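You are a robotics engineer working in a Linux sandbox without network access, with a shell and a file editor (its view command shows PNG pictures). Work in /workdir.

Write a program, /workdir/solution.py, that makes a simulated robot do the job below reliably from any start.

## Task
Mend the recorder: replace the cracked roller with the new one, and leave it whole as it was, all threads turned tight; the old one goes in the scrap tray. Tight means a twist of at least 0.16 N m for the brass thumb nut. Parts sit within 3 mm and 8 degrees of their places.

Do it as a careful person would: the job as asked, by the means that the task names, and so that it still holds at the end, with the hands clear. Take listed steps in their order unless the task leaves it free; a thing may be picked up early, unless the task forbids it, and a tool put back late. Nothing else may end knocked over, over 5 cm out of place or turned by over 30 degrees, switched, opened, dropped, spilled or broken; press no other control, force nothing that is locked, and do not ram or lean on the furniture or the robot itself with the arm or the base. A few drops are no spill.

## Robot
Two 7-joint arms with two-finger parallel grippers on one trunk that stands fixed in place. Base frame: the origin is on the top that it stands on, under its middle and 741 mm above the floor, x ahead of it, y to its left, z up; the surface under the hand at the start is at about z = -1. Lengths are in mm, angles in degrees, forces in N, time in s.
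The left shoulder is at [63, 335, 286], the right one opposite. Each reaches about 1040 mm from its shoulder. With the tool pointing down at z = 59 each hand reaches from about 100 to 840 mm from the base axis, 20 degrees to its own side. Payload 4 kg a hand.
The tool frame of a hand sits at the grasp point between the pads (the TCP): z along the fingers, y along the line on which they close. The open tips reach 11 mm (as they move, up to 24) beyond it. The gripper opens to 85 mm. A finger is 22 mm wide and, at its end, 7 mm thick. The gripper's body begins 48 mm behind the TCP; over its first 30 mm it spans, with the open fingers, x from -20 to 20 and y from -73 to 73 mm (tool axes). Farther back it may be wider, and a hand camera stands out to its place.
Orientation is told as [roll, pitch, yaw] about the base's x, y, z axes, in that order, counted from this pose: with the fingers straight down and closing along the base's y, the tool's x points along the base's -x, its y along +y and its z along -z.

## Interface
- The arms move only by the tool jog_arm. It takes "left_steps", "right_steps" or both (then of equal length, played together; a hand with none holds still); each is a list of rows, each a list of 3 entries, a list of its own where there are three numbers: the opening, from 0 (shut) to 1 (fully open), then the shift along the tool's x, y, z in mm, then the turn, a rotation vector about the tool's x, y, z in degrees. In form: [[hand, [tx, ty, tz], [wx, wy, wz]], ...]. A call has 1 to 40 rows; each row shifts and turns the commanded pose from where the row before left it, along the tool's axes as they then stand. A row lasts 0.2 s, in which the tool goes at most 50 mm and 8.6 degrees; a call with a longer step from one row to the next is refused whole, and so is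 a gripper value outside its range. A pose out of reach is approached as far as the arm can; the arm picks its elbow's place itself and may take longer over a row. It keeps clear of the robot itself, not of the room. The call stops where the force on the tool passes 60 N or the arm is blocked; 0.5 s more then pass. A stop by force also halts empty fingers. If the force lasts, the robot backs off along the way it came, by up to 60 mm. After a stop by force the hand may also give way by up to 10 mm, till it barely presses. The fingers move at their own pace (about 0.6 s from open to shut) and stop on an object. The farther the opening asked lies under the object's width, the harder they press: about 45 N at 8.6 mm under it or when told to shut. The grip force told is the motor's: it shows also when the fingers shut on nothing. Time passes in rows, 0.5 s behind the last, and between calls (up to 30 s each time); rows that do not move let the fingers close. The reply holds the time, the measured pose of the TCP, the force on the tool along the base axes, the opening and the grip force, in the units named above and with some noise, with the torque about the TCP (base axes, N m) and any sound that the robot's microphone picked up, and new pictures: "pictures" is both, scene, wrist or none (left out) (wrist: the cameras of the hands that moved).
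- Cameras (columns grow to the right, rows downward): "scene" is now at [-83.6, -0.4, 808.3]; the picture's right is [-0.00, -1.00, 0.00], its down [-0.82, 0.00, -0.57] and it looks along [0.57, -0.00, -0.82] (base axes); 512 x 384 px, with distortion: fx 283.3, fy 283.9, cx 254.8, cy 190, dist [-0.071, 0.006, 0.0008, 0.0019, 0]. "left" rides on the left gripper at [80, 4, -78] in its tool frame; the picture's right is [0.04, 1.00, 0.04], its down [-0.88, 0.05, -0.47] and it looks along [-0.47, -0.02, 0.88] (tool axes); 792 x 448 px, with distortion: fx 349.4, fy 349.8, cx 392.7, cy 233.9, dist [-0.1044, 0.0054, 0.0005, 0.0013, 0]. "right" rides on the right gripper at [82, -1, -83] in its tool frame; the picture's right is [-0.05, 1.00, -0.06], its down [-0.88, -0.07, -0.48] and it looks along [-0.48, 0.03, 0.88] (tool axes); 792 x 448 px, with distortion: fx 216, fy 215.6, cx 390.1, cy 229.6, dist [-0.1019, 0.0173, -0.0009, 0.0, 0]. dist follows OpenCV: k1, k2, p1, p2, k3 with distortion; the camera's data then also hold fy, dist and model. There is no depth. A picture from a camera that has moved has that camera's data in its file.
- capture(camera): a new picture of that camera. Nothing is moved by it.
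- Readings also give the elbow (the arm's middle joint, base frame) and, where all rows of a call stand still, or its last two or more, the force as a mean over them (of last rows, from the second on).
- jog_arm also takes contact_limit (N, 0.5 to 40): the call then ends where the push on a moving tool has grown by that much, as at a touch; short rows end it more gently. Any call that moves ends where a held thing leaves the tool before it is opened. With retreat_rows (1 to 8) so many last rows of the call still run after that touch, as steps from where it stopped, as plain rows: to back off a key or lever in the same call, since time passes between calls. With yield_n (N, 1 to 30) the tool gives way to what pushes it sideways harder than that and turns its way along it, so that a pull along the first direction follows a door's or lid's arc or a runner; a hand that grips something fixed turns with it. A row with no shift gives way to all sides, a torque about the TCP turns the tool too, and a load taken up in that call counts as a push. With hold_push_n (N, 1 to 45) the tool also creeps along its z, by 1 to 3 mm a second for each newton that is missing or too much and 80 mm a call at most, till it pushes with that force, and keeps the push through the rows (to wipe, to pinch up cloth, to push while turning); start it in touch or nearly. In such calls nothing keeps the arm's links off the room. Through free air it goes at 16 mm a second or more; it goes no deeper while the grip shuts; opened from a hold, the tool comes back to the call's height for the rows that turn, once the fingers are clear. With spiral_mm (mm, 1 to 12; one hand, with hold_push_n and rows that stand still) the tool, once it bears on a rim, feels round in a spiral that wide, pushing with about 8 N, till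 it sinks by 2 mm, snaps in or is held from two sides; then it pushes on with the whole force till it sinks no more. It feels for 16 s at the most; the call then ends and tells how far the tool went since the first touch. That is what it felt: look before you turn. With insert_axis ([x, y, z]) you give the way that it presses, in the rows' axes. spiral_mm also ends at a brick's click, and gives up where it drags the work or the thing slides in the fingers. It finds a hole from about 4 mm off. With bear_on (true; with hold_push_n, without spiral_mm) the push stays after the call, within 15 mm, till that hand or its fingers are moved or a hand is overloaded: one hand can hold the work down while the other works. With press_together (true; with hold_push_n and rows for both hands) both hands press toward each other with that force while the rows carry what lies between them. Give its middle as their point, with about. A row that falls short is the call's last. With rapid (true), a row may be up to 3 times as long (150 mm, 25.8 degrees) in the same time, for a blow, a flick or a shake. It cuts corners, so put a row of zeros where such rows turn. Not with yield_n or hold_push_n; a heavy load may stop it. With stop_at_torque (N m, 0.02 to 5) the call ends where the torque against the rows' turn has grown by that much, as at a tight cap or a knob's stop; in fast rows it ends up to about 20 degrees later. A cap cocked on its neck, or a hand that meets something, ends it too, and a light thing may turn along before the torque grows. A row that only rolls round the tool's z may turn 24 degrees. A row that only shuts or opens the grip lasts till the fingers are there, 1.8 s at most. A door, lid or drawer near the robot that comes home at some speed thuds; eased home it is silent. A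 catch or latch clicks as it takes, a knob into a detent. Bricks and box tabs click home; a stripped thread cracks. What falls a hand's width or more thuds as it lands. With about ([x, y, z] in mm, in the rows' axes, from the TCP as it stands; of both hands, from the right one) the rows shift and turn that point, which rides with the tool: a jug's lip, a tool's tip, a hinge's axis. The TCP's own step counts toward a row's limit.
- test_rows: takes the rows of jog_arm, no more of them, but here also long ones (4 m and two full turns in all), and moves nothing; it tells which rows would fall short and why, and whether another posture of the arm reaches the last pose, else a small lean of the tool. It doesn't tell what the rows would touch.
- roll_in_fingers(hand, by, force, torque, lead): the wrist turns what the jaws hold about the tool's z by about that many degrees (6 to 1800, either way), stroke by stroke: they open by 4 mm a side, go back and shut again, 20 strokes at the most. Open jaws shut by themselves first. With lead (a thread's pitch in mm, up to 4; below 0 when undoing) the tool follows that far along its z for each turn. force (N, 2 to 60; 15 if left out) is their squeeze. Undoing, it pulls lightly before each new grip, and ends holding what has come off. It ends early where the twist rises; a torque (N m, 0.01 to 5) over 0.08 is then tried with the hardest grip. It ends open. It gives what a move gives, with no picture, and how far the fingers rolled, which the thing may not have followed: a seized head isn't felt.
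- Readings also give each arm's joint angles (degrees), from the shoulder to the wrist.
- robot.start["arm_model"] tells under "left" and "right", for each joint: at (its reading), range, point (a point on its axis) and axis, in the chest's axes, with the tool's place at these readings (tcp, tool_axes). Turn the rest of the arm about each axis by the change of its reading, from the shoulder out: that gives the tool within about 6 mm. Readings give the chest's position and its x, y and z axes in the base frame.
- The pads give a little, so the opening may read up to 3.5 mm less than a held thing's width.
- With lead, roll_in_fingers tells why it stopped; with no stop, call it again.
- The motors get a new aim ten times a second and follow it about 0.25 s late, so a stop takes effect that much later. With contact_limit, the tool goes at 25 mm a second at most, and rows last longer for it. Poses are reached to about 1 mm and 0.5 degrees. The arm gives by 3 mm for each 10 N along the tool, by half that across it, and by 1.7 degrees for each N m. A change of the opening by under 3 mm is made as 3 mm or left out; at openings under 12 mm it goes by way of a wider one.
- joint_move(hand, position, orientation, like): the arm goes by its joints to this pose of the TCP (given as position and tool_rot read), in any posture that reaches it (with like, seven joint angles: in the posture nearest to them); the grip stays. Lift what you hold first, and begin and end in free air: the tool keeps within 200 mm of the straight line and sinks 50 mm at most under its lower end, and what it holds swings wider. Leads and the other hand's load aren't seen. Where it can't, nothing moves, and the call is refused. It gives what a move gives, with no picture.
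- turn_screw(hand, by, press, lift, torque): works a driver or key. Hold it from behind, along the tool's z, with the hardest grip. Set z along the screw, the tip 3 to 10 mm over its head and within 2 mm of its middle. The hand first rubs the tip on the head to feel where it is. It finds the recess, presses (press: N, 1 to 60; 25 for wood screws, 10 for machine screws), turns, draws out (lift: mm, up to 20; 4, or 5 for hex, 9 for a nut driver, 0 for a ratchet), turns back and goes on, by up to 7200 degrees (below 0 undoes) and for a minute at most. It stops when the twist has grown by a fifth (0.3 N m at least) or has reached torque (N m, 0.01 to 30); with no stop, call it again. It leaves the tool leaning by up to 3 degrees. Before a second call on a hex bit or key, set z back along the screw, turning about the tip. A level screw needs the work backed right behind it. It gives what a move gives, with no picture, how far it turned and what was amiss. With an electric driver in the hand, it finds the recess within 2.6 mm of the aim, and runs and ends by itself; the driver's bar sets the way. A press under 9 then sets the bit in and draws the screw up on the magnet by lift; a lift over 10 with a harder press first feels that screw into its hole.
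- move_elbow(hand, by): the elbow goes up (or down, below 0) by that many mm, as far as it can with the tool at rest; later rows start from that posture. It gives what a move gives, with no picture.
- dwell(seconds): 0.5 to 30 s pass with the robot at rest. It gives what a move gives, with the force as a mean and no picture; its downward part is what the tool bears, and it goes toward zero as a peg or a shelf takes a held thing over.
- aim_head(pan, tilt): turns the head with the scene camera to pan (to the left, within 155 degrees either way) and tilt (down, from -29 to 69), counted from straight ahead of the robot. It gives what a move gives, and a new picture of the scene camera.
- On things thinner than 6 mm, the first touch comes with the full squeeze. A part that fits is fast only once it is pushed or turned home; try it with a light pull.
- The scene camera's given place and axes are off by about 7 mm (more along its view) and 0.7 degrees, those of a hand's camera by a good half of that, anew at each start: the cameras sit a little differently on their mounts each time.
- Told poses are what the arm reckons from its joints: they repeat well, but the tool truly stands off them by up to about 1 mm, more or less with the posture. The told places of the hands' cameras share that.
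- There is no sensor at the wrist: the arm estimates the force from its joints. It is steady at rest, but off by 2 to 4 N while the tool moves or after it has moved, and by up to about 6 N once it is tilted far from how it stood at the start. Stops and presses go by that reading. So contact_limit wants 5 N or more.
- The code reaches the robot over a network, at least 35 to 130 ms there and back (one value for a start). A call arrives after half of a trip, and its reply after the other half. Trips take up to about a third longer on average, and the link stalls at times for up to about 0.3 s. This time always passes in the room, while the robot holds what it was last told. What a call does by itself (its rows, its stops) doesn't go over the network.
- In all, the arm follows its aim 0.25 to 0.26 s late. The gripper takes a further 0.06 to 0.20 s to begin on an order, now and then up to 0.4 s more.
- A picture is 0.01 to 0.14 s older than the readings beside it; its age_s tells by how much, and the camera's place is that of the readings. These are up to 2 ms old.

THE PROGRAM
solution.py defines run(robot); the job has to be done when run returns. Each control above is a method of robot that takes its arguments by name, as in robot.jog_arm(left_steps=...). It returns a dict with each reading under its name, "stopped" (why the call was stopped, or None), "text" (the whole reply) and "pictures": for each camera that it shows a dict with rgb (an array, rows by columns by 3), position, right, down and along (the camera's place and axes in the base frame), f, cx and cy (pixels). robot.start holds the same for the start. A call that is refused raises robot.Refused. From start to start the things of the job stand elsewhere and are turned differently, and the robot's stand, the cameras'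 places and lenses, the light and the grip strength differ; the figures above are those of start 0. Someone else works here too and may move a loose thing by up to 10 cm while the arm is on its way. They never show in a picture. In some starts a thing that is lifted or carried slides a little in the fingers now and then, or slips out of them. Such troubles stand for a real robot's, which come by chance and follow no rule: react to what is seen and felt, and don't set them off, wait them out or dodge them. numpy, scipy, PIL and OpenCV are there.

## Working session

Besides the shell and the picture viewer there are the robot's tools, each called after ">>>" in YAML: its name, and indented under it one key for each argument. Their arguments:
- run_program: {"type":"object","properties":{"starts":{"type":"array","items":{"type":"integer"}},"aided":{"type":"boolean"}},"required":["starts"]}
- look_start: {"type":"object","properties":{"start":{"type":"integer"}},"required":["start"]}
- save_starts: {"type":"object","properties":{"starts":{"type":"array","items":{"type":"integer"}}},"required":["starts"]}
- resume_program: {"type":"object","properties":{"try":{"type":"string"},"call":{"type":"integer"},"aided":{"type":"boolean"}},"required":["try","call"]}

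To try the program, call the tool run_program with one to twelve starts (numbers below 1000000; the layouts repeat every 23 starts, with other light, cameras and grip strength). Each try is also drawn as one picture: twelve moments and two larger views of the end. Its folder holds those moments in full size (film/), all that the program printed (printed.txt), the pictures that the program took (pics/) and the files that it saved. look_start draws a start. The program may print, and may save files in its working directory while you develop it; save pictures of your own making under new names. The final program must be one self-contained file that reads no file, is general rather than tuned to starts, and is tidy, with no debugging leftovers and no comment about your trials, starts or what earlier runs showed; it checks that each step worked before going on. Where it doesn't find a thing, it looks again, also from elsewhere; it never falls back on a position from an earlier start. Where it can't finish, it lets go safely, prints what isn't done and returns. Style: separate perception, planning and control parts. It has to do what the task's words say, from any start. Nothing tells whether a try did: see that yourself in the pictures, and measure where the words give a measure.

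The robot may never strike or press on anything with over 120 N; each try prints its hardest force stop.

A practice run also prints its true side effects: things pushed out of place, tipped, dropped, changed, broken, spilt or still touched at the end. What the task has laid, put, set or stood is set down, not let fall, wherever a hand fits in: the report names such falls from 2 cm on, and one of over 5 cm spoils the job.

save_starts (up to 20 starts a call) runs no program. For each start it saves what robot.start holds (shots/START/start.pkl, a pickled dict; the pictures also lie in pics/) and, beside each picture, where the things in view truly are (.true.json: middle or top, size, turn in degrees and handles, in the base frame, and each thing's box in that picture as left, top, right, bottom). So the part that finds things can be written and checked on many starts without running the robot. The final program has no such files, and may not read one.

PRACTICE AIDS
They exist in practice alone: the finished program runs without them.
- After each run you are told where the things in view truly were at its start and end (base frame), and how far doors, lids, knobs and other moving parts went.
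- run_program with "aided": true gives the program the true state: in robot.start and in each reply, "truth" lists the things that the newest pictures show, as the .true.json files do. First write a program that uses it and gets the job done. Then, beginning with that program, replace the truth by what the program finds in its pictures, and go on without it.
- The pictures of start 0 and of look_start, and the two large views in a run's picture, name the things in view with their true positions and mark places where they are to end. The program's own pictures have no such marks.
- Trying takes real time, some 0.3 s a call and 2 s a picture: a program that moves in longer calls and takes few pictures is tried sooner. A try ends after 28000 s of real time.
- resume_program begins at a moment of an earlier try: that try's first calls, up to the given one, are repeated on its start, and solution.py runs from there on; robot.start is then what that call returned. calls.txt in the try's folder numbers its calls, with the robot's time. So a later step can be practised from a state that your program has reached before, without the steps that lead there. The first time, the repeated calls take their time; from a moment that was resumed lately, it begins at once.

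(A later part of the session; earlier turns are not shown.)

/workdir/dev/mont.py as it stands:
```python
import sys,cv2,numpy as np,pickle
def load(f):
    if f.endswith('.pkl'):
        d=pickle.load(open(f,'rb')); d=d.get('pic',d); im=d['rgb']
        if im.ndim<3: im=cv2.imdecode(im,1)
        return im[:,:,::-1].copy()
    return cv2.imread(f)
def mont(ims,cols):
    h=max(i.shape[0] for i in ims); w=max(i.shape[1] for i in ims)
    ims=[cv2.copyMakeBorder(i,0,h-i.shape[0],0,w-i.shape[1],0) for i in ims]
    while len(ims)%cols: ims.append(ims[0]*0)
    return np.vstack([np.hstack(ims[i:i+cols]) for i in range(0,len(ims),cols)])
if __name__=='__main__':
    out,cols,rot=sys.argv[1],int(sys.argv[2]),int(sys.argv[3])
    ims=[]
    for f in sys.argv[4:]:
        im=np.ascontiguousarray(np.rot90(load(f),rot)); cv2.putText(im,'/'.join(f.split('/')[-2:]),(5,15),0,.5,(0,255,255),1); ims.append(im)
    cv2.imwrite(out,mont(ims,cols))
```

```bash
cd /workdir && cat dev/hook.py dev/env.py dev/build.py dev/notes.sh dev/exp_drop.py; ls runs | tail -40
```

```text
import pickle, time, traceback
DEBUG={}
class Spy:
    """development only: counts calls, keeps pictures with the truth"""
    def attach(s,robot,n0=0):
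        np.set_printoptions(precision=2,suppress=True,linewidth=200)
        s._r=robot; s.start=robot.start; s.Refused=robot.Refused; s.n=n0; s.truth=[]; s.t=0; s.log=open('trace.txt','w'); s.notes=open('notes.txt','w'); s.last=dict(robot.start); s.repair=None; s.seen={}
        return s
    def p(s,*a): print(s.n,round(s.t),*a,file=s.notes,flush=True)
    def true(s,part,near):
        name={'cover':'head cover','cap':'roller cap','spacer':'roller spacer','left nut':'brass thumb nut','right nut':'brass thumb nut'}.get(part.name,part.name)
        return min([t for t in s.truth or [] if t['name']==name],key=lambda t:np.linalg.norm(np.array(t['centre'])-near),default=None)
    def top(s,t): return np.array([*t['centre'][:2],t['foot_top_z'][1]])
    def say(s,what,part,*a): s.p(what,part.name,*a)
    def frame(s,what,F,*a):
        t=s.true(COVER,F.origin); r=[t for t in s.truth or [] if t['name']=='reel tape recorder']
        s.p(what,F.origin,round(F.yaw,2),round(F.scale,3),t and (s.top(t),t['yaw']),r and r[0]['centre'],*a)
    def slabs(s,b):
        t=[t for t in s.truth or [] if t['name']=='scrap tray']
        s.p('slabs',b.tray and (b.tray.origin[:2],b.tray.yaw),t and (t[0]['centre'],t[0]['yaw']),b.block and b.recorder.to_local(b.block.origin)[:2])
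    def found(s,part,found,top,b):
        t=s.true(part,found.origin); T=s.top(t) if t else found.origin
        s.p('found',part.name,'one',(found.origin-T)[:2],'two',top is not None and (top-T,round(top[2]-b.standing(part,top).origin[2],1)),t and t['tilt'],*(DEBUG['part'] if part is not COVER else ()))
    def snap(s,h):
        if s.truth: h.look()
    def held(s,what,h,part):
        s.snap(h); t=s.true(part,h.position)
        s.p(what,part.name,h.side[0],'w',h.width,t and (h.axes.T@(np.array(t['centre'])-h.position),t['tilt']))
    def nut(s,h,part,k):
        s.p('nut',k,'z',h.position[2].round(1),'F',h.force,'T',h.reading('torque')[2],'ez',h.reading('elbow')[2],'q',h.reading('joint angles')[[2,6]])
    def seated(s,part,b):
        t=s.true(part,b.seat(part).origin); s.p('seated',part.name,t and (s.top(t)-b.seat(part).origin,t['tilt']))
    def mark(s,rep,what):
        s.p('==',what)
        pickle.dump(s.freeze(rep),open(f'state{s.n:04d}.pkl','wb'))
    def freeze(s,rep):
        b=rep.bench; fr=lambda F:F and (F.origin.tolist(),F.yaw,F.scale)
        return dict(recorder=fr(b.recorder),fitted=[p.name for p in b.fitted],loose={p.name:fr(F) for p,F in b.loose.items()},tray=fr(b.tray),block=fr(b.block),bare=b.bare,mat=fr(b.mat.frame),hands=[(h.mount,h.bias) for h in rep.hands])
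    def post_mortem(s):
        s.p('FAILED',[x.name for x in traceback.extract_tb(__import__('sys').exc_info()[2])])
        for h in s.repair.hands: h.look()
        s.dwell(seconds=2); s.capture(camera='scene')
        if s.repair.bench: s.mark(s.repair,'end')
    def __getattr__(s,name):
        f=getattr(s._r,name)
        def call(**k):
            s.n+=1
            try: r=f(**k)
            except Exception as e:
                print(s.n,name,'REFUSED',e,file=s.log,flush=True); raise
            s.last.update(r); s.t=s.last['time_s']
            side=k.get('hand') or ('left' if 'left_steps' in k else 'right' if 'right_steps' in k else None)
            where='>'.join(x.name for x in traceback.extract_stack()[:-1] if x.name not in('run','<module>','jog','<lambda>','main','_run','mend','shift','_run_module_as_main','_run_code'))[-60:]
            if side:
                g=lambda n:r.get(side+'_'+n)
                extra=[l for l in r['text'].split('\n') if not l.startswith(('left_','right_','chest','head ','time')) and 'joints allow' not in l]
                extra=[e.replace('the force on the tool changed by as much as was asked','TOUCH').split('; the commanded')[0][:140] for e in extra]
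                print(s.n,s.t,where,side[0],g('position'),g('tool_rot'),'F',g('wrist_force'),'T',g('torque')[2],'w',g('grip_width'),g('grasp_force'),'q',[round(x) for x in g('joint angles')],'ez',round(g('elbow')[2]),extra or '',file=s.log,flush=True)
                for e in extra:
                    if 'TOUCH' not in e: s.p('  !',where,e)
            else: print(s.n,s.t,where,name,k,file=s.log,flush=True)
            for c,p in (r.get('pictures') or {}).items():
                p=dict(p); p['rgb']=cv2.imencode('.png',np.asarray(p['rgb']))[1]
                h=s.repair and {h.side:h for h in s.repair.hands}.get(c)
                pickle.dump({'pic':p,'truth':r.get('truth'),'p':s.last.get(c+'_position'),'rot':s.last.get(c+'_tool_rot'),'w':s.last.get(c+'_grip_width'),'where':where,'mount':h and h.mount,'bias':h and h.bias,
                             'state':s.repair and s.repair.bench and {k:v for k,v in s.freeze(s.repair).items() if k!='bare'}},open(f'v{s.n:04d}_{c}.pkl','wb'))
                s.truth=r.get('truth')
            return r
        return call
DEV=Spy()
import os,glob,pickle,sys,time
os.chdir('/workdir'); sys.path.insert(0,'/workdir/dev')
DEBUG={}
for _f in sorted(glob.glob('/workdir/dev/src/*.py')): exec(compile(open(_f).read(),_f,'exec'))
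from mont import mont
np.set_printoptions(precision=2,suppress=True,linewidth=200)
def load(f):
    d=pickle.load(open(f,'rb')); p=dict(d['pic'])
    if p['rgb'].ndim<3: p['rgb']=cv2.imdecode(p['rgb'],1)
    tool=d['R'] if 'R' in d else tool_axes(d['rot']) if d.get('rot') is not None else np.eye(3)
    v=View(p,tool,0 if d.get('bias') is None else d['bias']); v.truth=d['truth'] or []; v.file=f; v.d=d
    if d.get('mount') is not None: v.mount(d['mount'])
    return v
def true(v,name): return [t for t in v.truth if t['name']==name]
def crop(v,c,half=24,step=0.25,yaw=90):
    return np.ascontiguousarray(v.sample(Grid(Frame(c,yaw),half,half,step).points())[:,:,::-1].clip(0,255).astype(np.uint8))
TN={LEFT_NUT:'brass thumb nut',CAP:'roller cap',SPACER:'roller spacer',OLD_ROLLER:'cracked roller',NEW_ROLLER:'new roller'}
def show(v,part,*places,half=20,step=0.16):
    g=Grid(Frame.along(places[0].origin,v.position-places[0].origin,places[0].scale),half,half,step)
    im=np.ascontiguousarray(v.sample(g.points())[:,:,::-1].clip(0,255).astype(np.uint8)); rng=np.linalg.norm(v.position-places[0].origin)/places[0].scale
    for pl,col in zip(places,((0,255,0),(255,0,255),(255,255,0))):
        fr=np.copysign(part.height/2,pl.axes[2]@g.frame.axes[2])
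        for r,l in ((part.radius,fr),(part.radius,-fr),(BORE_RADIUS,fr)):
            q=g.frame.to_local(pl.to_base(r*CIRCLE+l*UP)); q=q[:,:2]/(1-q[:,2:]/rng)/step+g.half
            for p in q[::1 if l==fr and r>4 else 2]: cv2.circle(im,tuple(int(x) for x in p.round()),1 if step<.2 else 0,col,-1)
    return im
import glob,sys,re
s=''.join(open(f).read() for f in sorted(glob.glob('/workdir/dev/src/*.py')))
if len(sys.argv)>1 and sys.argv[1]=='final': s=''.join(l for l in s.splitlines(True) if not l.rstrip().endswith('#DEV'))
else: s+=open('/workdir/dev/hook.py').read()
open('/workdir/solution.py','w').write(s); compile(s,'solution.py','exec'); print(len(s.splitlines()),'lines')
#!/bin/bash
sed -e 's/array(//g; s/np.float64(//g; s/)//g; s/  */ /g; s/\[ /[/g; s/ \]/]/g' "$@"


def _mend(self):
    rng=np.random.default_rng(int(abs(self.robot.start['pictures']['scene']['f'])*1000))
    left=self.hands[0]
    self.get_bearings(); b=self.bench
    def sync(part,near):
        t=DEV.true(part,near)
        if t: b.loose[part]=Frame(DEV.top(t),t['yaw'] if part is COVER else b.recorder.yaw,b.scale)
        return t
    sync(NEW_ROLLER,np.zeros(3))
    ghost=COVER._replace(name='ghost')
    b.loose[ghost]=spot=b.standing(COVER,b.recorder.at(270,-60),b.recorder.yaw+90)
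    for nut in NUTS:
        self.unscrew(nut); left.withdraw(); self.check_recorder(left)
    del b.loose[ghost]
    self.take_off(COVER,left); self.set_down(left,COVER,spot); self.check_recorder(left)
    self.pull_cap()
    for part in (SPACER,OLD_ROLLER):
        self.check_recorder(left); self.take_off(part,left)
        try: self.park(left,part)
        except Lost: left.look(); DEV.p('REAL LOSS',sync(part,left.position))
    dead=set()
    def drop(part,k):
        grasp=b.best_grasp(left.arm,part)
        if grasp is None or not b.can_work(left.arm,grasp.position) or not self.pick(left,part,grasp): DEV.p('cannot',part.name,grasp is None); dead.add(part); return
        side=1 if part is COVER else rng.choice([1,-1])
        edge=part is not COVER and rng.random()<0.55
        u=side*(rng.uniform(138,152) if edge else rng.uniform(0,220))
        v=rng.uniform(-10,10) if part is COVER else rng.uniform(-40,25)
        yaw=b.recorder.yaw if part is COVER else left.arm.easy_yaw(b.recorder.origin)
        w=17+part.height+self.sink
        real=False
        try:
            self.travel(left,Pose(b.recorder.at(u-side*45,v,w),(0,0,yaw)))
            step=left.axes.T@(side*15*heading(b.recorder.yaw))
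            rows=[left.row(step)]*2; left.opening=left.width+5; left.held_width=None
            r=left.jog(rows+[left.row(step)]*3)
        except Lost: real=True
        self.robot.dwell(seconds=2)
        near=b.recorder.at(u,v,-60); del b.loose[part]
        left.grip(85)
        def find():
            others=[b.loose[p].origin for p in NUTS if p in b.loose and p is not part] if part in NUTS else []
            DEV.truth=[t for t in DEV.truth or [] if all(level_distance(t['centre'],o)>4 for o in others)]
            return DEV.true(part,near)
        n0=DEV.n
        self.view_deck(left); t=find()
        self.survey(b.recorder.at(side*230,-20),left if side>0 or rng.random()<.3 else None); t=find() or t
        if not t: self.robot.capture(camera='scene'); t=find()
        DEV.p('DROP',part.name,'real' if real else 'edge' if edge else 'any',round(u),round(v),t and (b.recorder.to_local(t['centre']).round(),t['tilt'],t['yaw']),n0)
        if not t or t['centre'][2]<-50: dead.add(part); return
        top=DEV.top(t); b.loose[part]=Frame(top,b.recorder.yaw+wrap(2*(t['yaw']-b.recorder.yaw))/2,b.scale)
        hand=self.nearer_hand(top) if top[2]<60 else left
        if b.can_work(hand.arm,top) and top[0]>380:
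            for turn,h in ((-35,150),(35,115)):
                pose=hand.arm.viewpoint(top,hand.arm.easy_yaw(top)+turn-(hand.arm.sign*50 if top[2]<60 else 0),h)
                while b.room(pose,85)<10 or pose.position[2]<b.mat_z+25: pose=pose.raised(10)
                if hand.arm.reaches(pose): self.travel(hand,pose); hand.look()
        pickle.dump(dict(part=part.name,n0=n0,n1=DEV.n,t=t),open(f'drop{k:02d}.pkl','wb'))
        if t['tilt']>20 and not (t['tilt']>170): dead.add(part)
    order=[SPACER,CAP,LEFT_NUT,OLD_ROLLER,RIGHT_NUT,NEW_ROLLER]*3+[COVER]*2
    for k,part in enumerate(order):
        if part in dead or part not in b.loose: continue
        try: drop(part,k)
        except (Trouble,self.robot.Refused) as e: DEV.p('trouble',e); dead.add(part)
Repair.mend=_mend
027_start1
027_start12
027_start14
027_start16
027_start18
027_start2
027_start22
027_start3
027_start4
027_start5
027_start8
027_start9
028_start0
028_start1
028_start16
029_start0
030_start0
030_start1
030_start10
030_start11
030_start13
030_start15
030_start16
030_start19
030_start21
030_start3
030_start6
030_start7
031_start25
031_start27
031_start28
031_start31
031_start32
031_start35
031_start37
031_start40
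031_start41
031_start43
031_start45
031_start46
```

```bash
cd /workdir && dev/notes.sh runs/030_start1/notes.txt | cut -c1-200
```

```text
33 55 recorder [550.16 172.19 114.4] 85.41 1.001 ([550., 172., 115.], 86.0 [492.0, 177.0, 64.0] [0.55 -1.06 7.07 0.34 0.02 0.12] 9
35 58 slabs None [] None
48 78 right [550.27 172.1 114.4] 85.48 1.0 ([550., 172., 115.], 86.0 [492.0, 177.0, 64.0] [-0.25 2.77 1.06 0.34 -0.07 -0.09] 5
50 81 slabs ([527.05, -151.2], 30.0 ([527.0, -148.0, 16.0], -150.0 [-235.39 -11.27]
51 81 slabs ([527.05, -151.2], 30.0 ([527.0, -148.0, 16.0], -150.0 [-235.39 -11.27]
51 81 == left nut
60 96 picked left nut l w 22.4 ([0.05, -0.37, 20.5], 0
66 108 nut 0 z 142.4 F [-3.3 3.8 0.] T 0.02 ez 521.8 q [75.7 -96.8]
71 121 nut 1 z 143.7 F [-0.7 -4.1 2.5] T -0.01 ez 531.0 q [73.4 -96.5]
77 134 nut 2 z 143.7 F [-0.7 -0.8 1.3] T 0.02 ez 523.9 q [75.1 -96.9]
83 147 nut 3 z 144.6 F [-1. -3.3 3.8] T -0.03 ez 532.1 q [73.3 -97.9]
89 160 nut 4 z 145.4 F [-0.9 3. 0.8] T 0.05 ez 531.9 q [73.3 -98.]
95 174 nut 5 z 146.3 F [-1.8 -4.5 3.1] T 0.05 ez 539.8 q [71.2 -98.6]
100 186 nut 6 z 146.9 F [-4.7 -0.4 0.3] T 0.03 ez 528.8 q [74.4 -98.3]
104 198 nut 7 z 147.1 F [-1.6 -0.9 2.3] T 0.0 ez 541.0 q [71.1 -99.4]
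111 213 nut 8 z 147.5 F [0.3 -0.8 1.3] T -0.04 ez 542.0 q [70.9 -99.4]
116 222 over the mat left nut l w 22.0 ([0.04, -0.3 , 20.7], 1
119 227 set down left nut [-0.07 -0.37 -0.02]
125 237 follow left [550.51 171.93 114.4] 85.34 1.001 ([550., 172., 115.], 85.0 [492.0, 177.0, 64.0] [0.36 -0.26 0.]
125 237 == right nut
131 243 picked right nut l w 22.4 ([-0.92, -0.36, 20.91], 0
135 254 nut 0 z 142.8 F [-5.6 2. 0.5] T -0.04 ez 516.9 q [73.2 -99.9]
139 266 nut 1 z 143.1 F [-1.4 -0.8 3.5] T 0.02 ez 538.2 q [66. -103.2]
143 277 nut 2 z 143.1 F [-4.7 1.1 2.6] T 0.11 ez 523.2 q [71.3 -100.4]
148 289 nut 3 z 144.9 F [3. 0.9 -0.5] T 0.04 ez 519.9 q [72.6 -100.1]
154 302 nut 4 z 145.8 F [-0.1 -0.3 3.7] T -0.07 ez 531.0 q [69.2 -101.7]
161 317 nut 5 z 146.9 F [4.3 -2.2 0.7] T 0.03 ez 538.0 q [67.2 -102.9]
165 328 nut 6 z 147.0 F [3.1 -0.6 1.4] T -0.06 ez 528.0 q [70.7 -101.2]
172 342 nut 7 z 147.7 F [-0.6 -3.1 0.] T -0.04 ez 530.0 q [70.1 -101.3]
180 358 nut 8 z 148.5 F [-4. 0.6 1.8] T 0.02 ez 535.0 q [68.4 -103.1]
185 366 over the mat right nut l w 22.0 ([0.28, 0.34, 20.3], 0
188 371 set down right nut [1.22 0.1 -0.42]
194 382 follow left [550.37 171.8 114.4] 85.41 1.001 ([550., 172., 115.], 85.0 [493.0, 177.0, 64.0] [-0.14 -0.13 0.]
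200 392 picked cover l w 44.9 ([0.02, -0.2 , 21.9], 0
205 400 over the mat cover l w 44.9 ([0.63, -0.11, 21.9], 0
208 405 set down cover [1.21 -0.56 -0.05]
213 412 follow left [550.38 171.92 114.4] 85.41 1.001 ([600., 396., 44.], 85.0 [493.0, 177.0, 64.0] [0.01 0.12 0.]
213 412 spindle cap [16.88 2.61 -5.8]
213 412 seated cap ([0.44, 0.06, 0.4], 0
213 412 == pull cap
231 444 hold cap [-0.13 -0.44 2.18]
254 467 ! pull_cap>bear heard: pop
254 467 pull cap True left [3.69 0.3 20.]
260 476 pulled cap l w 18.7 ([-4.68, 0.16, 20.81], 1
262 481 ! pull_cap>set_elbow left hand out of reach, approached as far as the arm can: row 1
265 485 over the mat cap l w 18.7 ([-4.62, -0.12, 20.36], 1
268 490 set down cap [0.17 -0.54 0.1]
274 503 follow left [550.63 171.9 114.4] 85.41 1.001 ([600., 396., 44.], 85.0 [493.0, 177.0, 64.0] [0.25 -0.02 0.]
284 514 picked spacer l w 14.7 ([-0.51, -0.4 , 21.4], 0
289 522 over the mat spacer l w 14.7 ([-0.26, -0.29, 21.3], 0
292 527 set down spacer [0.18 -0.35 -0.04]
297 533 follow left [550.76 171.91 114.4] 85.34 1.001 ([600., 396., 44.], 85.0 [493.0, 177.0, 64.0] [0.13 0.01 0.]
297 533 == old
304 540 picked cracked roller l w 22.4 ([0.2 , -0.34, 20.], 1
308 546 slabs ([527.35, -150.06], 30.0 ([527.0, -148.0, 16.0], -150.0 [-235.17 -11.63]
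311 551 over the mat cracked roller l w 22.4 ([0.39, 0.17, 20.8], 0
314 556 set down cracked roller [0.25 -1.34 0.25]
316 559 == new
325 568 found new roller one [0.1 0.44] two ([-0.29, 0.45, -1.45], -1.3 0 [0.03 -0.19 0.05] [-0.12 -0.04 -0.01] 0.09 1.0 -1.72
334 578 picked new roller l w 22.0 ([-0.14, 0.21, 20.7], 0
340 585 over the post new roller l w 22.0 ([0.32, 0.02, 20.1], 0
342 592 put on new roller True [0.05 0.18 -0.05]
343 592 gap seen new roller inf ([-0.22, -0.12, 0.07], [-0.52, 0.03, -0.19], 0.39, 0.94, 0.01
344 592 touching new roller l w 22.0 ([-0.08, 0.16, 20.7], 0
349 597 follow left [550.64 172.03 114.4] 85.41 1.001 ([600., 396., 44.], 85.0 [493.0, 177.0, 64.0] [-0.12 0.12 0.]
349 597 seated new roller ([0.18, -0.04, 0.12], 0
355 603 found spacer one [0.3 -0.57] two ([0.3 , -0.55, 0.13], 0.0 0 [0.51 -0.05 -0.01] [-0.1 -0.03 -0.02] 0.07 1.0 -0.92
361 609 picked spacer l w 14.7 ([0. , 0. , 21.9], 0
368 616 over the post spacer l w 14.7 ([0.33, 0.12, 22.4], 0
370 621 put on spacer True [-0.32 -0.04 0.14]
371 621 gap seen spacer inf ([-0.79, 0. , 0.06], [0.29, -0.09, -0.11], 0.26, 1.0, 0.06
372 621 touching spacer l w 14.7 ([0.41, 0.25, 22.3], 0
377 626 follow left [550.65 172.15 114.4] 85.41 1.001 ([600., 396., 44.], 85.0 [493.0, 177.0, 64.0] [0.01 0.12 0.]
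377 626 seated spacer ([0.17, -0.17, 0.61], 0
383 633 found cap one [-0.22 0.08] two ([-0.39, 0. , -0.72], -0.4 0 [0. -0.49 -0.33] [-0.04 0.09 -0.06] 0.03 1.0 0.01
389 639 picked cap l w 18.7 ([-0.24, 0. , 21.7], 0
394 646 over the post cap l w 18.7 ([-0.64, 0.34, 22.], 1
397 651 put on cap True [0.37 0.13 0.23]
398 651 gap seen cap 1.0340773521182924 ([-0.18, -0.52, -0.39], [0.02, 0.21, -0.05], 0.13, 1.0, 0.34
399 651 touching cap l w 18.7 ([-0.23, 0.07, 21.8], 0
412 664 ! press_cap>bear heard: snap
412 664 press cap True [0. 0.4 38.5]
418 670 follow left [550.64 172.03 114.4] 85.41 1.001 ([600., 396., 44.], 85.0 [493.0, 177.0, 64.0] [-0.01 -0.12 0.]
418 670 seated cap ([0.18, -0.04, 0.4], 0
424 678 found cover one [-0.69 0.] two ([-0.69, 0. , 0.05], 0.0 0
431 686 picked cover l w 44.9 ([-0.36, -0.59, 22.6], 0
437 694 over the post cover l w 44.9 ([-0.12, -0.21, 21.9], 0
439 704 put on cover True [0.46 -0.63 -0.15]
440 704 gap seen cover 0.6375919260866505 ([-0.18, -0.52, -0.39], [0.02, 0.21, -0.05], 0.13, 1.0, 0.34
441 704 touching cover l w 44.9 ([-0.55, 0.22, 21.8], 0
445 711 follow left [550.63 171.81 114.4] 85.28 1.001 ([551., 172., 115.], 85.0 [493.0, 177.0, 64.0] [-0.02 -0.22 0.]
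445 711 seated cover ([0.37, 0.19, 0.6], 0
445 711 == left nut
451 718 found left nut one [-0.07 0.25] two ([-0.11, 0.26, -0.18], 0.2 0 [-0.08 -0.12 -0.54] [0.21 -0.07 -0.15] 0.12 1.0 -1.41
459 726 picked left nut l w 21.6 ([0.02, 0.03, 20.8], 0
465 734 over the post left nut l w 21.6 ([-0.17, 0.09, 20.9], 0
467 737 put on left nut True [-0.64 0.73 1.22]
468 737 gap seen left nut 0.23832609607474114 ([0.1 , 0.06, -0.45], [0.21, -0.06, -0.02], 0.13, 1.0, -2.58
469 737 touching left nut l w 21.6 ([-1.1 , 0.13, 21.], 0
472 748 nut True z 147.2 F [-4.4 1.4 -1.3] T 0.17 ez 588.0 q [-48.6 111.3]
478 761 nut 1 z 145.7 F [-3.4 -1.5 -0.9] T -0.16 ez 506.1 q [-75.9 96.1]
483 774 nut 2 z 144.5 F [-2.4 -0.9 0.1] T 0.05 ez 534.2 q [-68.3 99.8]
487 785 nut 3 z 144.6 F [-4. -1.3 -0.6] T 0.01 ez 533.9 q [-68.4 99.6]
492 798 nut 4 z 142.6 F [-0.6 -0.1 -2.] T 0.03 ez 526.8 q [-70. 98.5]
498 811 nut 5 z 141.7 F [-7.9 -0.1 0.8] T -0.03 ez 506.1 q [-75.2 95.9]
503 823 nut 6 z 141.0 F [-3.5 -0.6 0.7] T 0.04 ez 523.0 q [-70.6 98.3]
507 834 nut 7 z 140.5 F [-4. -1.4 0.6] T 0.03 ez 532.1 q [-67.7 100.3]
580 896 twists left nut [0.01 -0.07 0.09 0.11 0.09 0.06 -0.06 -0.04 0.07 0.12 -0.03 0.16 0.38 0.28] 70
580 896 nut end z 141.2 F [-3. -1.6 -0.2] T 0.28 ez 627.1 q [6.1 143.]
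589 909 twists left nut [0.31 0.29 0.51 0.29] 4
589 909 nut end z 141.3 F [-3.4 0.3 1.] T 0.29 ez 508.1 q [78.6 -80.6]
595 921 follow left [550.64 172.03 114.4] 85.41 1.001 ([551., 172., 114.], 85.0 [493.0, 177.0, 64.0] [0.02 0.22 0.]
595 921 seated left nut ([0.16, -0.3 , 0.39], 0
595 921 == right nut
601 928 found right nut one [-0.43 -0.12] two ([-0.85, -0.16, -1.83], -1.5 0 [-0.04 -0.13 -0.54] [0.18 -0.07 -0.16] 0.13 1.0 -1.74
607 933 picked right nut l w 22.4 ([0.78, 0.11, 21.1], 0
613 943 over the post right nut l w 22.4 ([0.49, 0.4 , 21.2], 0
615 946 put on right nut True [0.15 -0.16 1.42]
616 946 gap seen right nut 0.8152433479227915 ([-0.39, 0.07, -0.35], [0.23, -0.1 , -0.06], 0.11, 1.0, -1.94
617 946 touching right nut l w 22.4 ([0.18, 0.54, 21.5], 0
620 957 nut True z 147.6 F [-1.1 0.5 -2.1] T 0.01 ez 555.0 q [-56.6 107.9]
626 971 nut 1 z 144.6 F [-4.8 0. -0.9] T 0.03 ez 524.1 q [-67.1 102.4]
632 985 nut 2 z 144.8 F [-0.4 -0.6 0.4] T 0.0 ez 530.9 q [-65.1 103.2]
637 998 nut 3 z 143.8 F [-3.3 -3. -1.7] T -0.02 ez 510.0 q [-70.9 101.1]
644 1012 nut 4 z 143.0 F [-5.9 1.2 2.1] T 0.02 ez 516.0 q [-69.1 100.9]
649 1024 nut 5 z 141.6 F [-3. -2.9 -0.3] T -0.06 ez 515.9 q [-69.2 100.5]
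654 1036 nut 6 z 141.8 F [-4.4 -1.7 -0.8] T 0.07 ez 518.9 q [-67.9 101.9]
660 1049 nut 7 z 141.1 F [-6.1 0.1 1.4] T -0.13 ez 514.1 q [-69.5 100.6]
733 1109 twists right nut [0.06 -0.05 -0.16 -0.02 0.07 -0.04 -0.08 -0.04 0.12 -0.14 -0.07 -0.07 0.23 0.28] 70
733 1109 nut end z 141.1 F [-7.3 1.2 -1.3] T 0.28 ez 615.0 q [4.4 142.4]
741 1120 twists right nut [0.43 0.36 0.24 0.28] 4
741 1120 nut end z 141.5 F [-1.4 0.4 2.3] T 0.28 ez 493.0 q [79.4 -81.1]
747 1133 follow left [550.66 172.19 114.4] 85.28 1.001 ([551., 172., 114.], 85.0 [493.0, 177.0, 64.0] [0.01 0.16 0.]
747 1133 seated right nut ([-0.34, 0.07, 0.39], 0
```

```bash
cd /workdir && ls runs/030_start1 | head -100 | tr '\n' ' '; ls runs/030_start1/film; cat tmp/u2.py; cat tmp/u3.py; cat dev/mont.py
```

```text
calls.txt film film.png notes.txt pics printed.txt solution.py state0051.pkl state0125.pkl state0213.pkl state0297.pkl state0316.pkl state0445.pkl state0595.pkl trace.txt v0001_left.pkl v0002_right.pkl v0007_scene.pkl v0009_left.pkl v0017_left.pkl v0019_left.pkl v0021_left.pkl v0023_left.pkl v0025_left.pkl v0027_left.pkl v0029_left.pkl v0031_left.pkl v0033_left.pkl v0035_left.pkl v0040_right.pkl v0042_right.pkl v0044_right.pkl v0046_right.pkl v0048_right.pkl v0050_right.pkl v0051_right.pkl v0060_left.pkl v0116_left.pkl v0125_left.pkl v0131_left.pkl v0185_left.pkl v0194_left.pkl v0200_left.pkl v0205_left.pkl v0213_left.pkl v0222_left.pkl v0260_left.pkl v0265_left.pkl v0274_left.pkl v0284_left.pkl v0289_left.pkl v0297_left.pkl v0304_left.pkl v0308_left.pkl v0311_left.pkl v0321_left.pkl v0325_left.pkl v0334_left.pkl v0340_left.pkl v0343_left.pkl v0344_left.pkl v0349_left.pkl v0353_left.pkl v0355_left.pkl v0361_left.pkl v0368_left.pkl v0371_left.pkl v0372_left.pkl v0377_left.pkl v0381_left.pkl v0383_left.pkl v0389_left.pkl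 v0394_left.pkl v0398_left.pkl v0399_left.pkl v0418_left.pkl v0422_left.pkl v0424_left.pkl v0431_left.pkl v0437_left.pkl v0440_left.pkl v0441_left.pkl v0445_left.pkl v0449_left.pkl v0451_left.pkl v0459_left.pkl v0465_left.pkl v0468_left.pkl v0469_left.pkl v0595_left.pkl v0599_left.pkl v0601_left.pkl v0607_left.pkl v0613_left.pkl v0616_left.pkl v0617_left.pkl v0747_left.pkl 00_0s.png
01_38s.png
02_88s.png
03_127s.png
04_186s.png
05_261s.png
06_409s.png
07_561s.png
08_692s.png
09_817s.png
10_1005s.png
11_1138s.png
exec(open('/workdir/dev/env.py').read())
import re
from multiprocessing import Pool
P={p.name:p for p in (*NUTS,CAP,SPACER,OLD_ROLLER,NEW_ROLLER)}
jobs=[]
for d in sorted(glob.glob('runs/030*')+glob.glob('runs/028*')):
    fs=sorted(glob.glob(d+'/v*.pkl'))
    for l in open(d+'/notes.txt'):
        m=re.match(r'(\d+) \d+ found (.*?) one',l)
        if m and m[2] in P:
            i=[k for k,f in enumerate(fs) if int(f.split('/v')[1][:4])==int(m[1])][0]; jobs.append((fs[i-1:i+1],m[2]))
AX=[UP,*CIRCLE[:16:4],*(CIRCLE[::8]+UP)]
def work(j):
    vs=[load(f) for f in j[0]]; part=P[j[1]]; F=Frame(*vs[0].d['state']['recorder'])
    t=min(true(vs[1],TN.get(part,'brass thumb nut')),key=lambda t:level_distance(t['centre'],vs[1].d['p'])); c=np.array(t['centre'])
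    g=Frame(c+np.random.uniform(-3,3,3),0,F.scale); t0=time.time()
    ps=[Patch(v,part,g,1.2) for v in vs]
    g=fit_part(ps,g,3,10)[1]
    c0,u=fit_part([Patch(v,part,g) for v in vs],g,3)
    r=[fit_part(ps,Frame.along(g.origin,a,g.scale),5,6) for a in AX]
    b=min(r,key=lambda x:x[0])[1]
    cost,b=fit_part([Patch(v,part,b) for v in vs],b)
    return f'{j[0][0][5:28]} {part.name:10s} {u.origin-c} {c0:.3f} | {b.origin-c} tilt {b.tilt:.0f}/{t["tilt"]} cost {cost:.3f} {time.time()-t0:.1f}'
with Pool(2) as p: print('\n'.join(p.map(work,jobs[::2][7:])))
exec(open('/workdir/dev/env.py').read())
def sketch(u, v):
    return np.where(((abs(u) < TRAY_HALF[0]) & (abs(v) < TRAY_HALF[1]))[..., None], TRAY_COLOUR, MAT_COLOUR)
ims=[];rows=[]
for f in sorted(glob.glob('runs/03*/v*.pkl')):
    d=pickle.load(open(f,'rb'))
    if 'survey' not in d['where']: continue
    v=load(f); F=Frame(*d['state']['recorder']); mz=F.at(0,0,MAT_W)[2]
    c=v.position+v.axes[2]*(mz+20-v.position[2])/v.axes[2,2]; t=true(v,'scrap tray')
    for fr in matches(v,Grid(Frame(c),170,170,2),sketch,np.add(TRAY_HALF,9),range(0,180,6),1,0.4):
        ins=Grid(fr,*TRAY_HALF,4).points()
        if not v.sees(ins).all(): continue
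        T=tones(np.median(v.sample(ins),(0,1)))
        if not resembles(T,TRAY_COLOUR): continue
        e=level_distance(t[0]['centre'],fr.origin) if t else 999
        ring=CIRCLE/abs(CIRCLE).max(1,keepdims=True)
        prof=tones(v.sample(fr.to_base([ring*[TRAY_HALF[0]+k,TRAY_HALF[1]+k,0] for k in np.arange(-10,12,1.5)])))
        edge=np.linalg.norm(prof[3:]-prof[:-3],axis=-1).max(0)
        rows.append((e,DEBUG['score'],np.percentile(edge,15),*(T-tones(TRAY_COLOUR)),f[9:]))
        if e>25 and (DEBUG['score']>.5 or rows[-1][2]>.2) or e<25 and (rows[-1][2]<.4 or e>8 or DEBUG['score']<.6): print(np.array(rows[-1][:-1]),f[9:]); ims.append(crop(v,fr.origin,70,1,fr.yaw))
R=np.array([r[:-1] for r in rows]); print(len(R),(R[:,0]<25).sum()); print(np.percentile(R[R[:,0]<25],[0,10,50,90,100],axis=0))
cv2.imwrite('tmp/m.png',mont(ims,11))
import sys,cv2,numpy as np,pickle
def load(f):
    if f.endswith('.pkl'):
        d=pickle.load(open(f,'rb')); d=d.get('pic',d); im=d['rgb']
        if im.ndim<3: im=cv2.imdecode(im,1)
        return im[:,:,::-1].copy()
    return cv2.imread(f)
def mont(ims,cols):
    h=max(i.shape[0] for i in ims); w=max(i.shape[1] for i in ims)
    ims=[cv2.copyMakeBorder(i,0,h-i.shape[0],0,w-i.shape[1],0) for i in ims]
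    while len(ims)%cols: ims.append(ims[0]*0)
    return np.vstack([np.hstack(ims[i:i+cols]) for i in range(0,len(ims),cols)])
if __name__=='__main__':
    out,cols,rot=sys.argv[1],int(sys.argv[2]),int(sys.argv[3])
    ims=[]
    for f in sys.argv[4:]:
        im=np.ascontiguousarray(np.rot90(load(f),rot)); cv2.putText(im,'/'.join(f.split('/')[-2:]),(5,15),0,.5,(0,255,255),1); ims.append(im)
    cv2.imwrite(out,mont(ims,cols))
```

View /workdir/start0/pics/000_left.png

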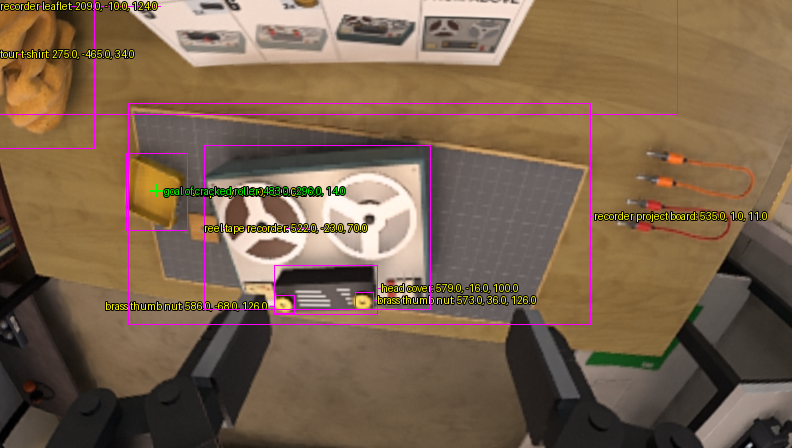

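```bash
cd /workdir && python dev/mont.py tmp/m.png 2 0 runs/030_start1/v0213_left.pkl runs/030_start1/v0050_right.pkl runs/030_start1/v0353_left.pkl runs/030_start1/v0340_left.pkl
```

```text
(no output)
```

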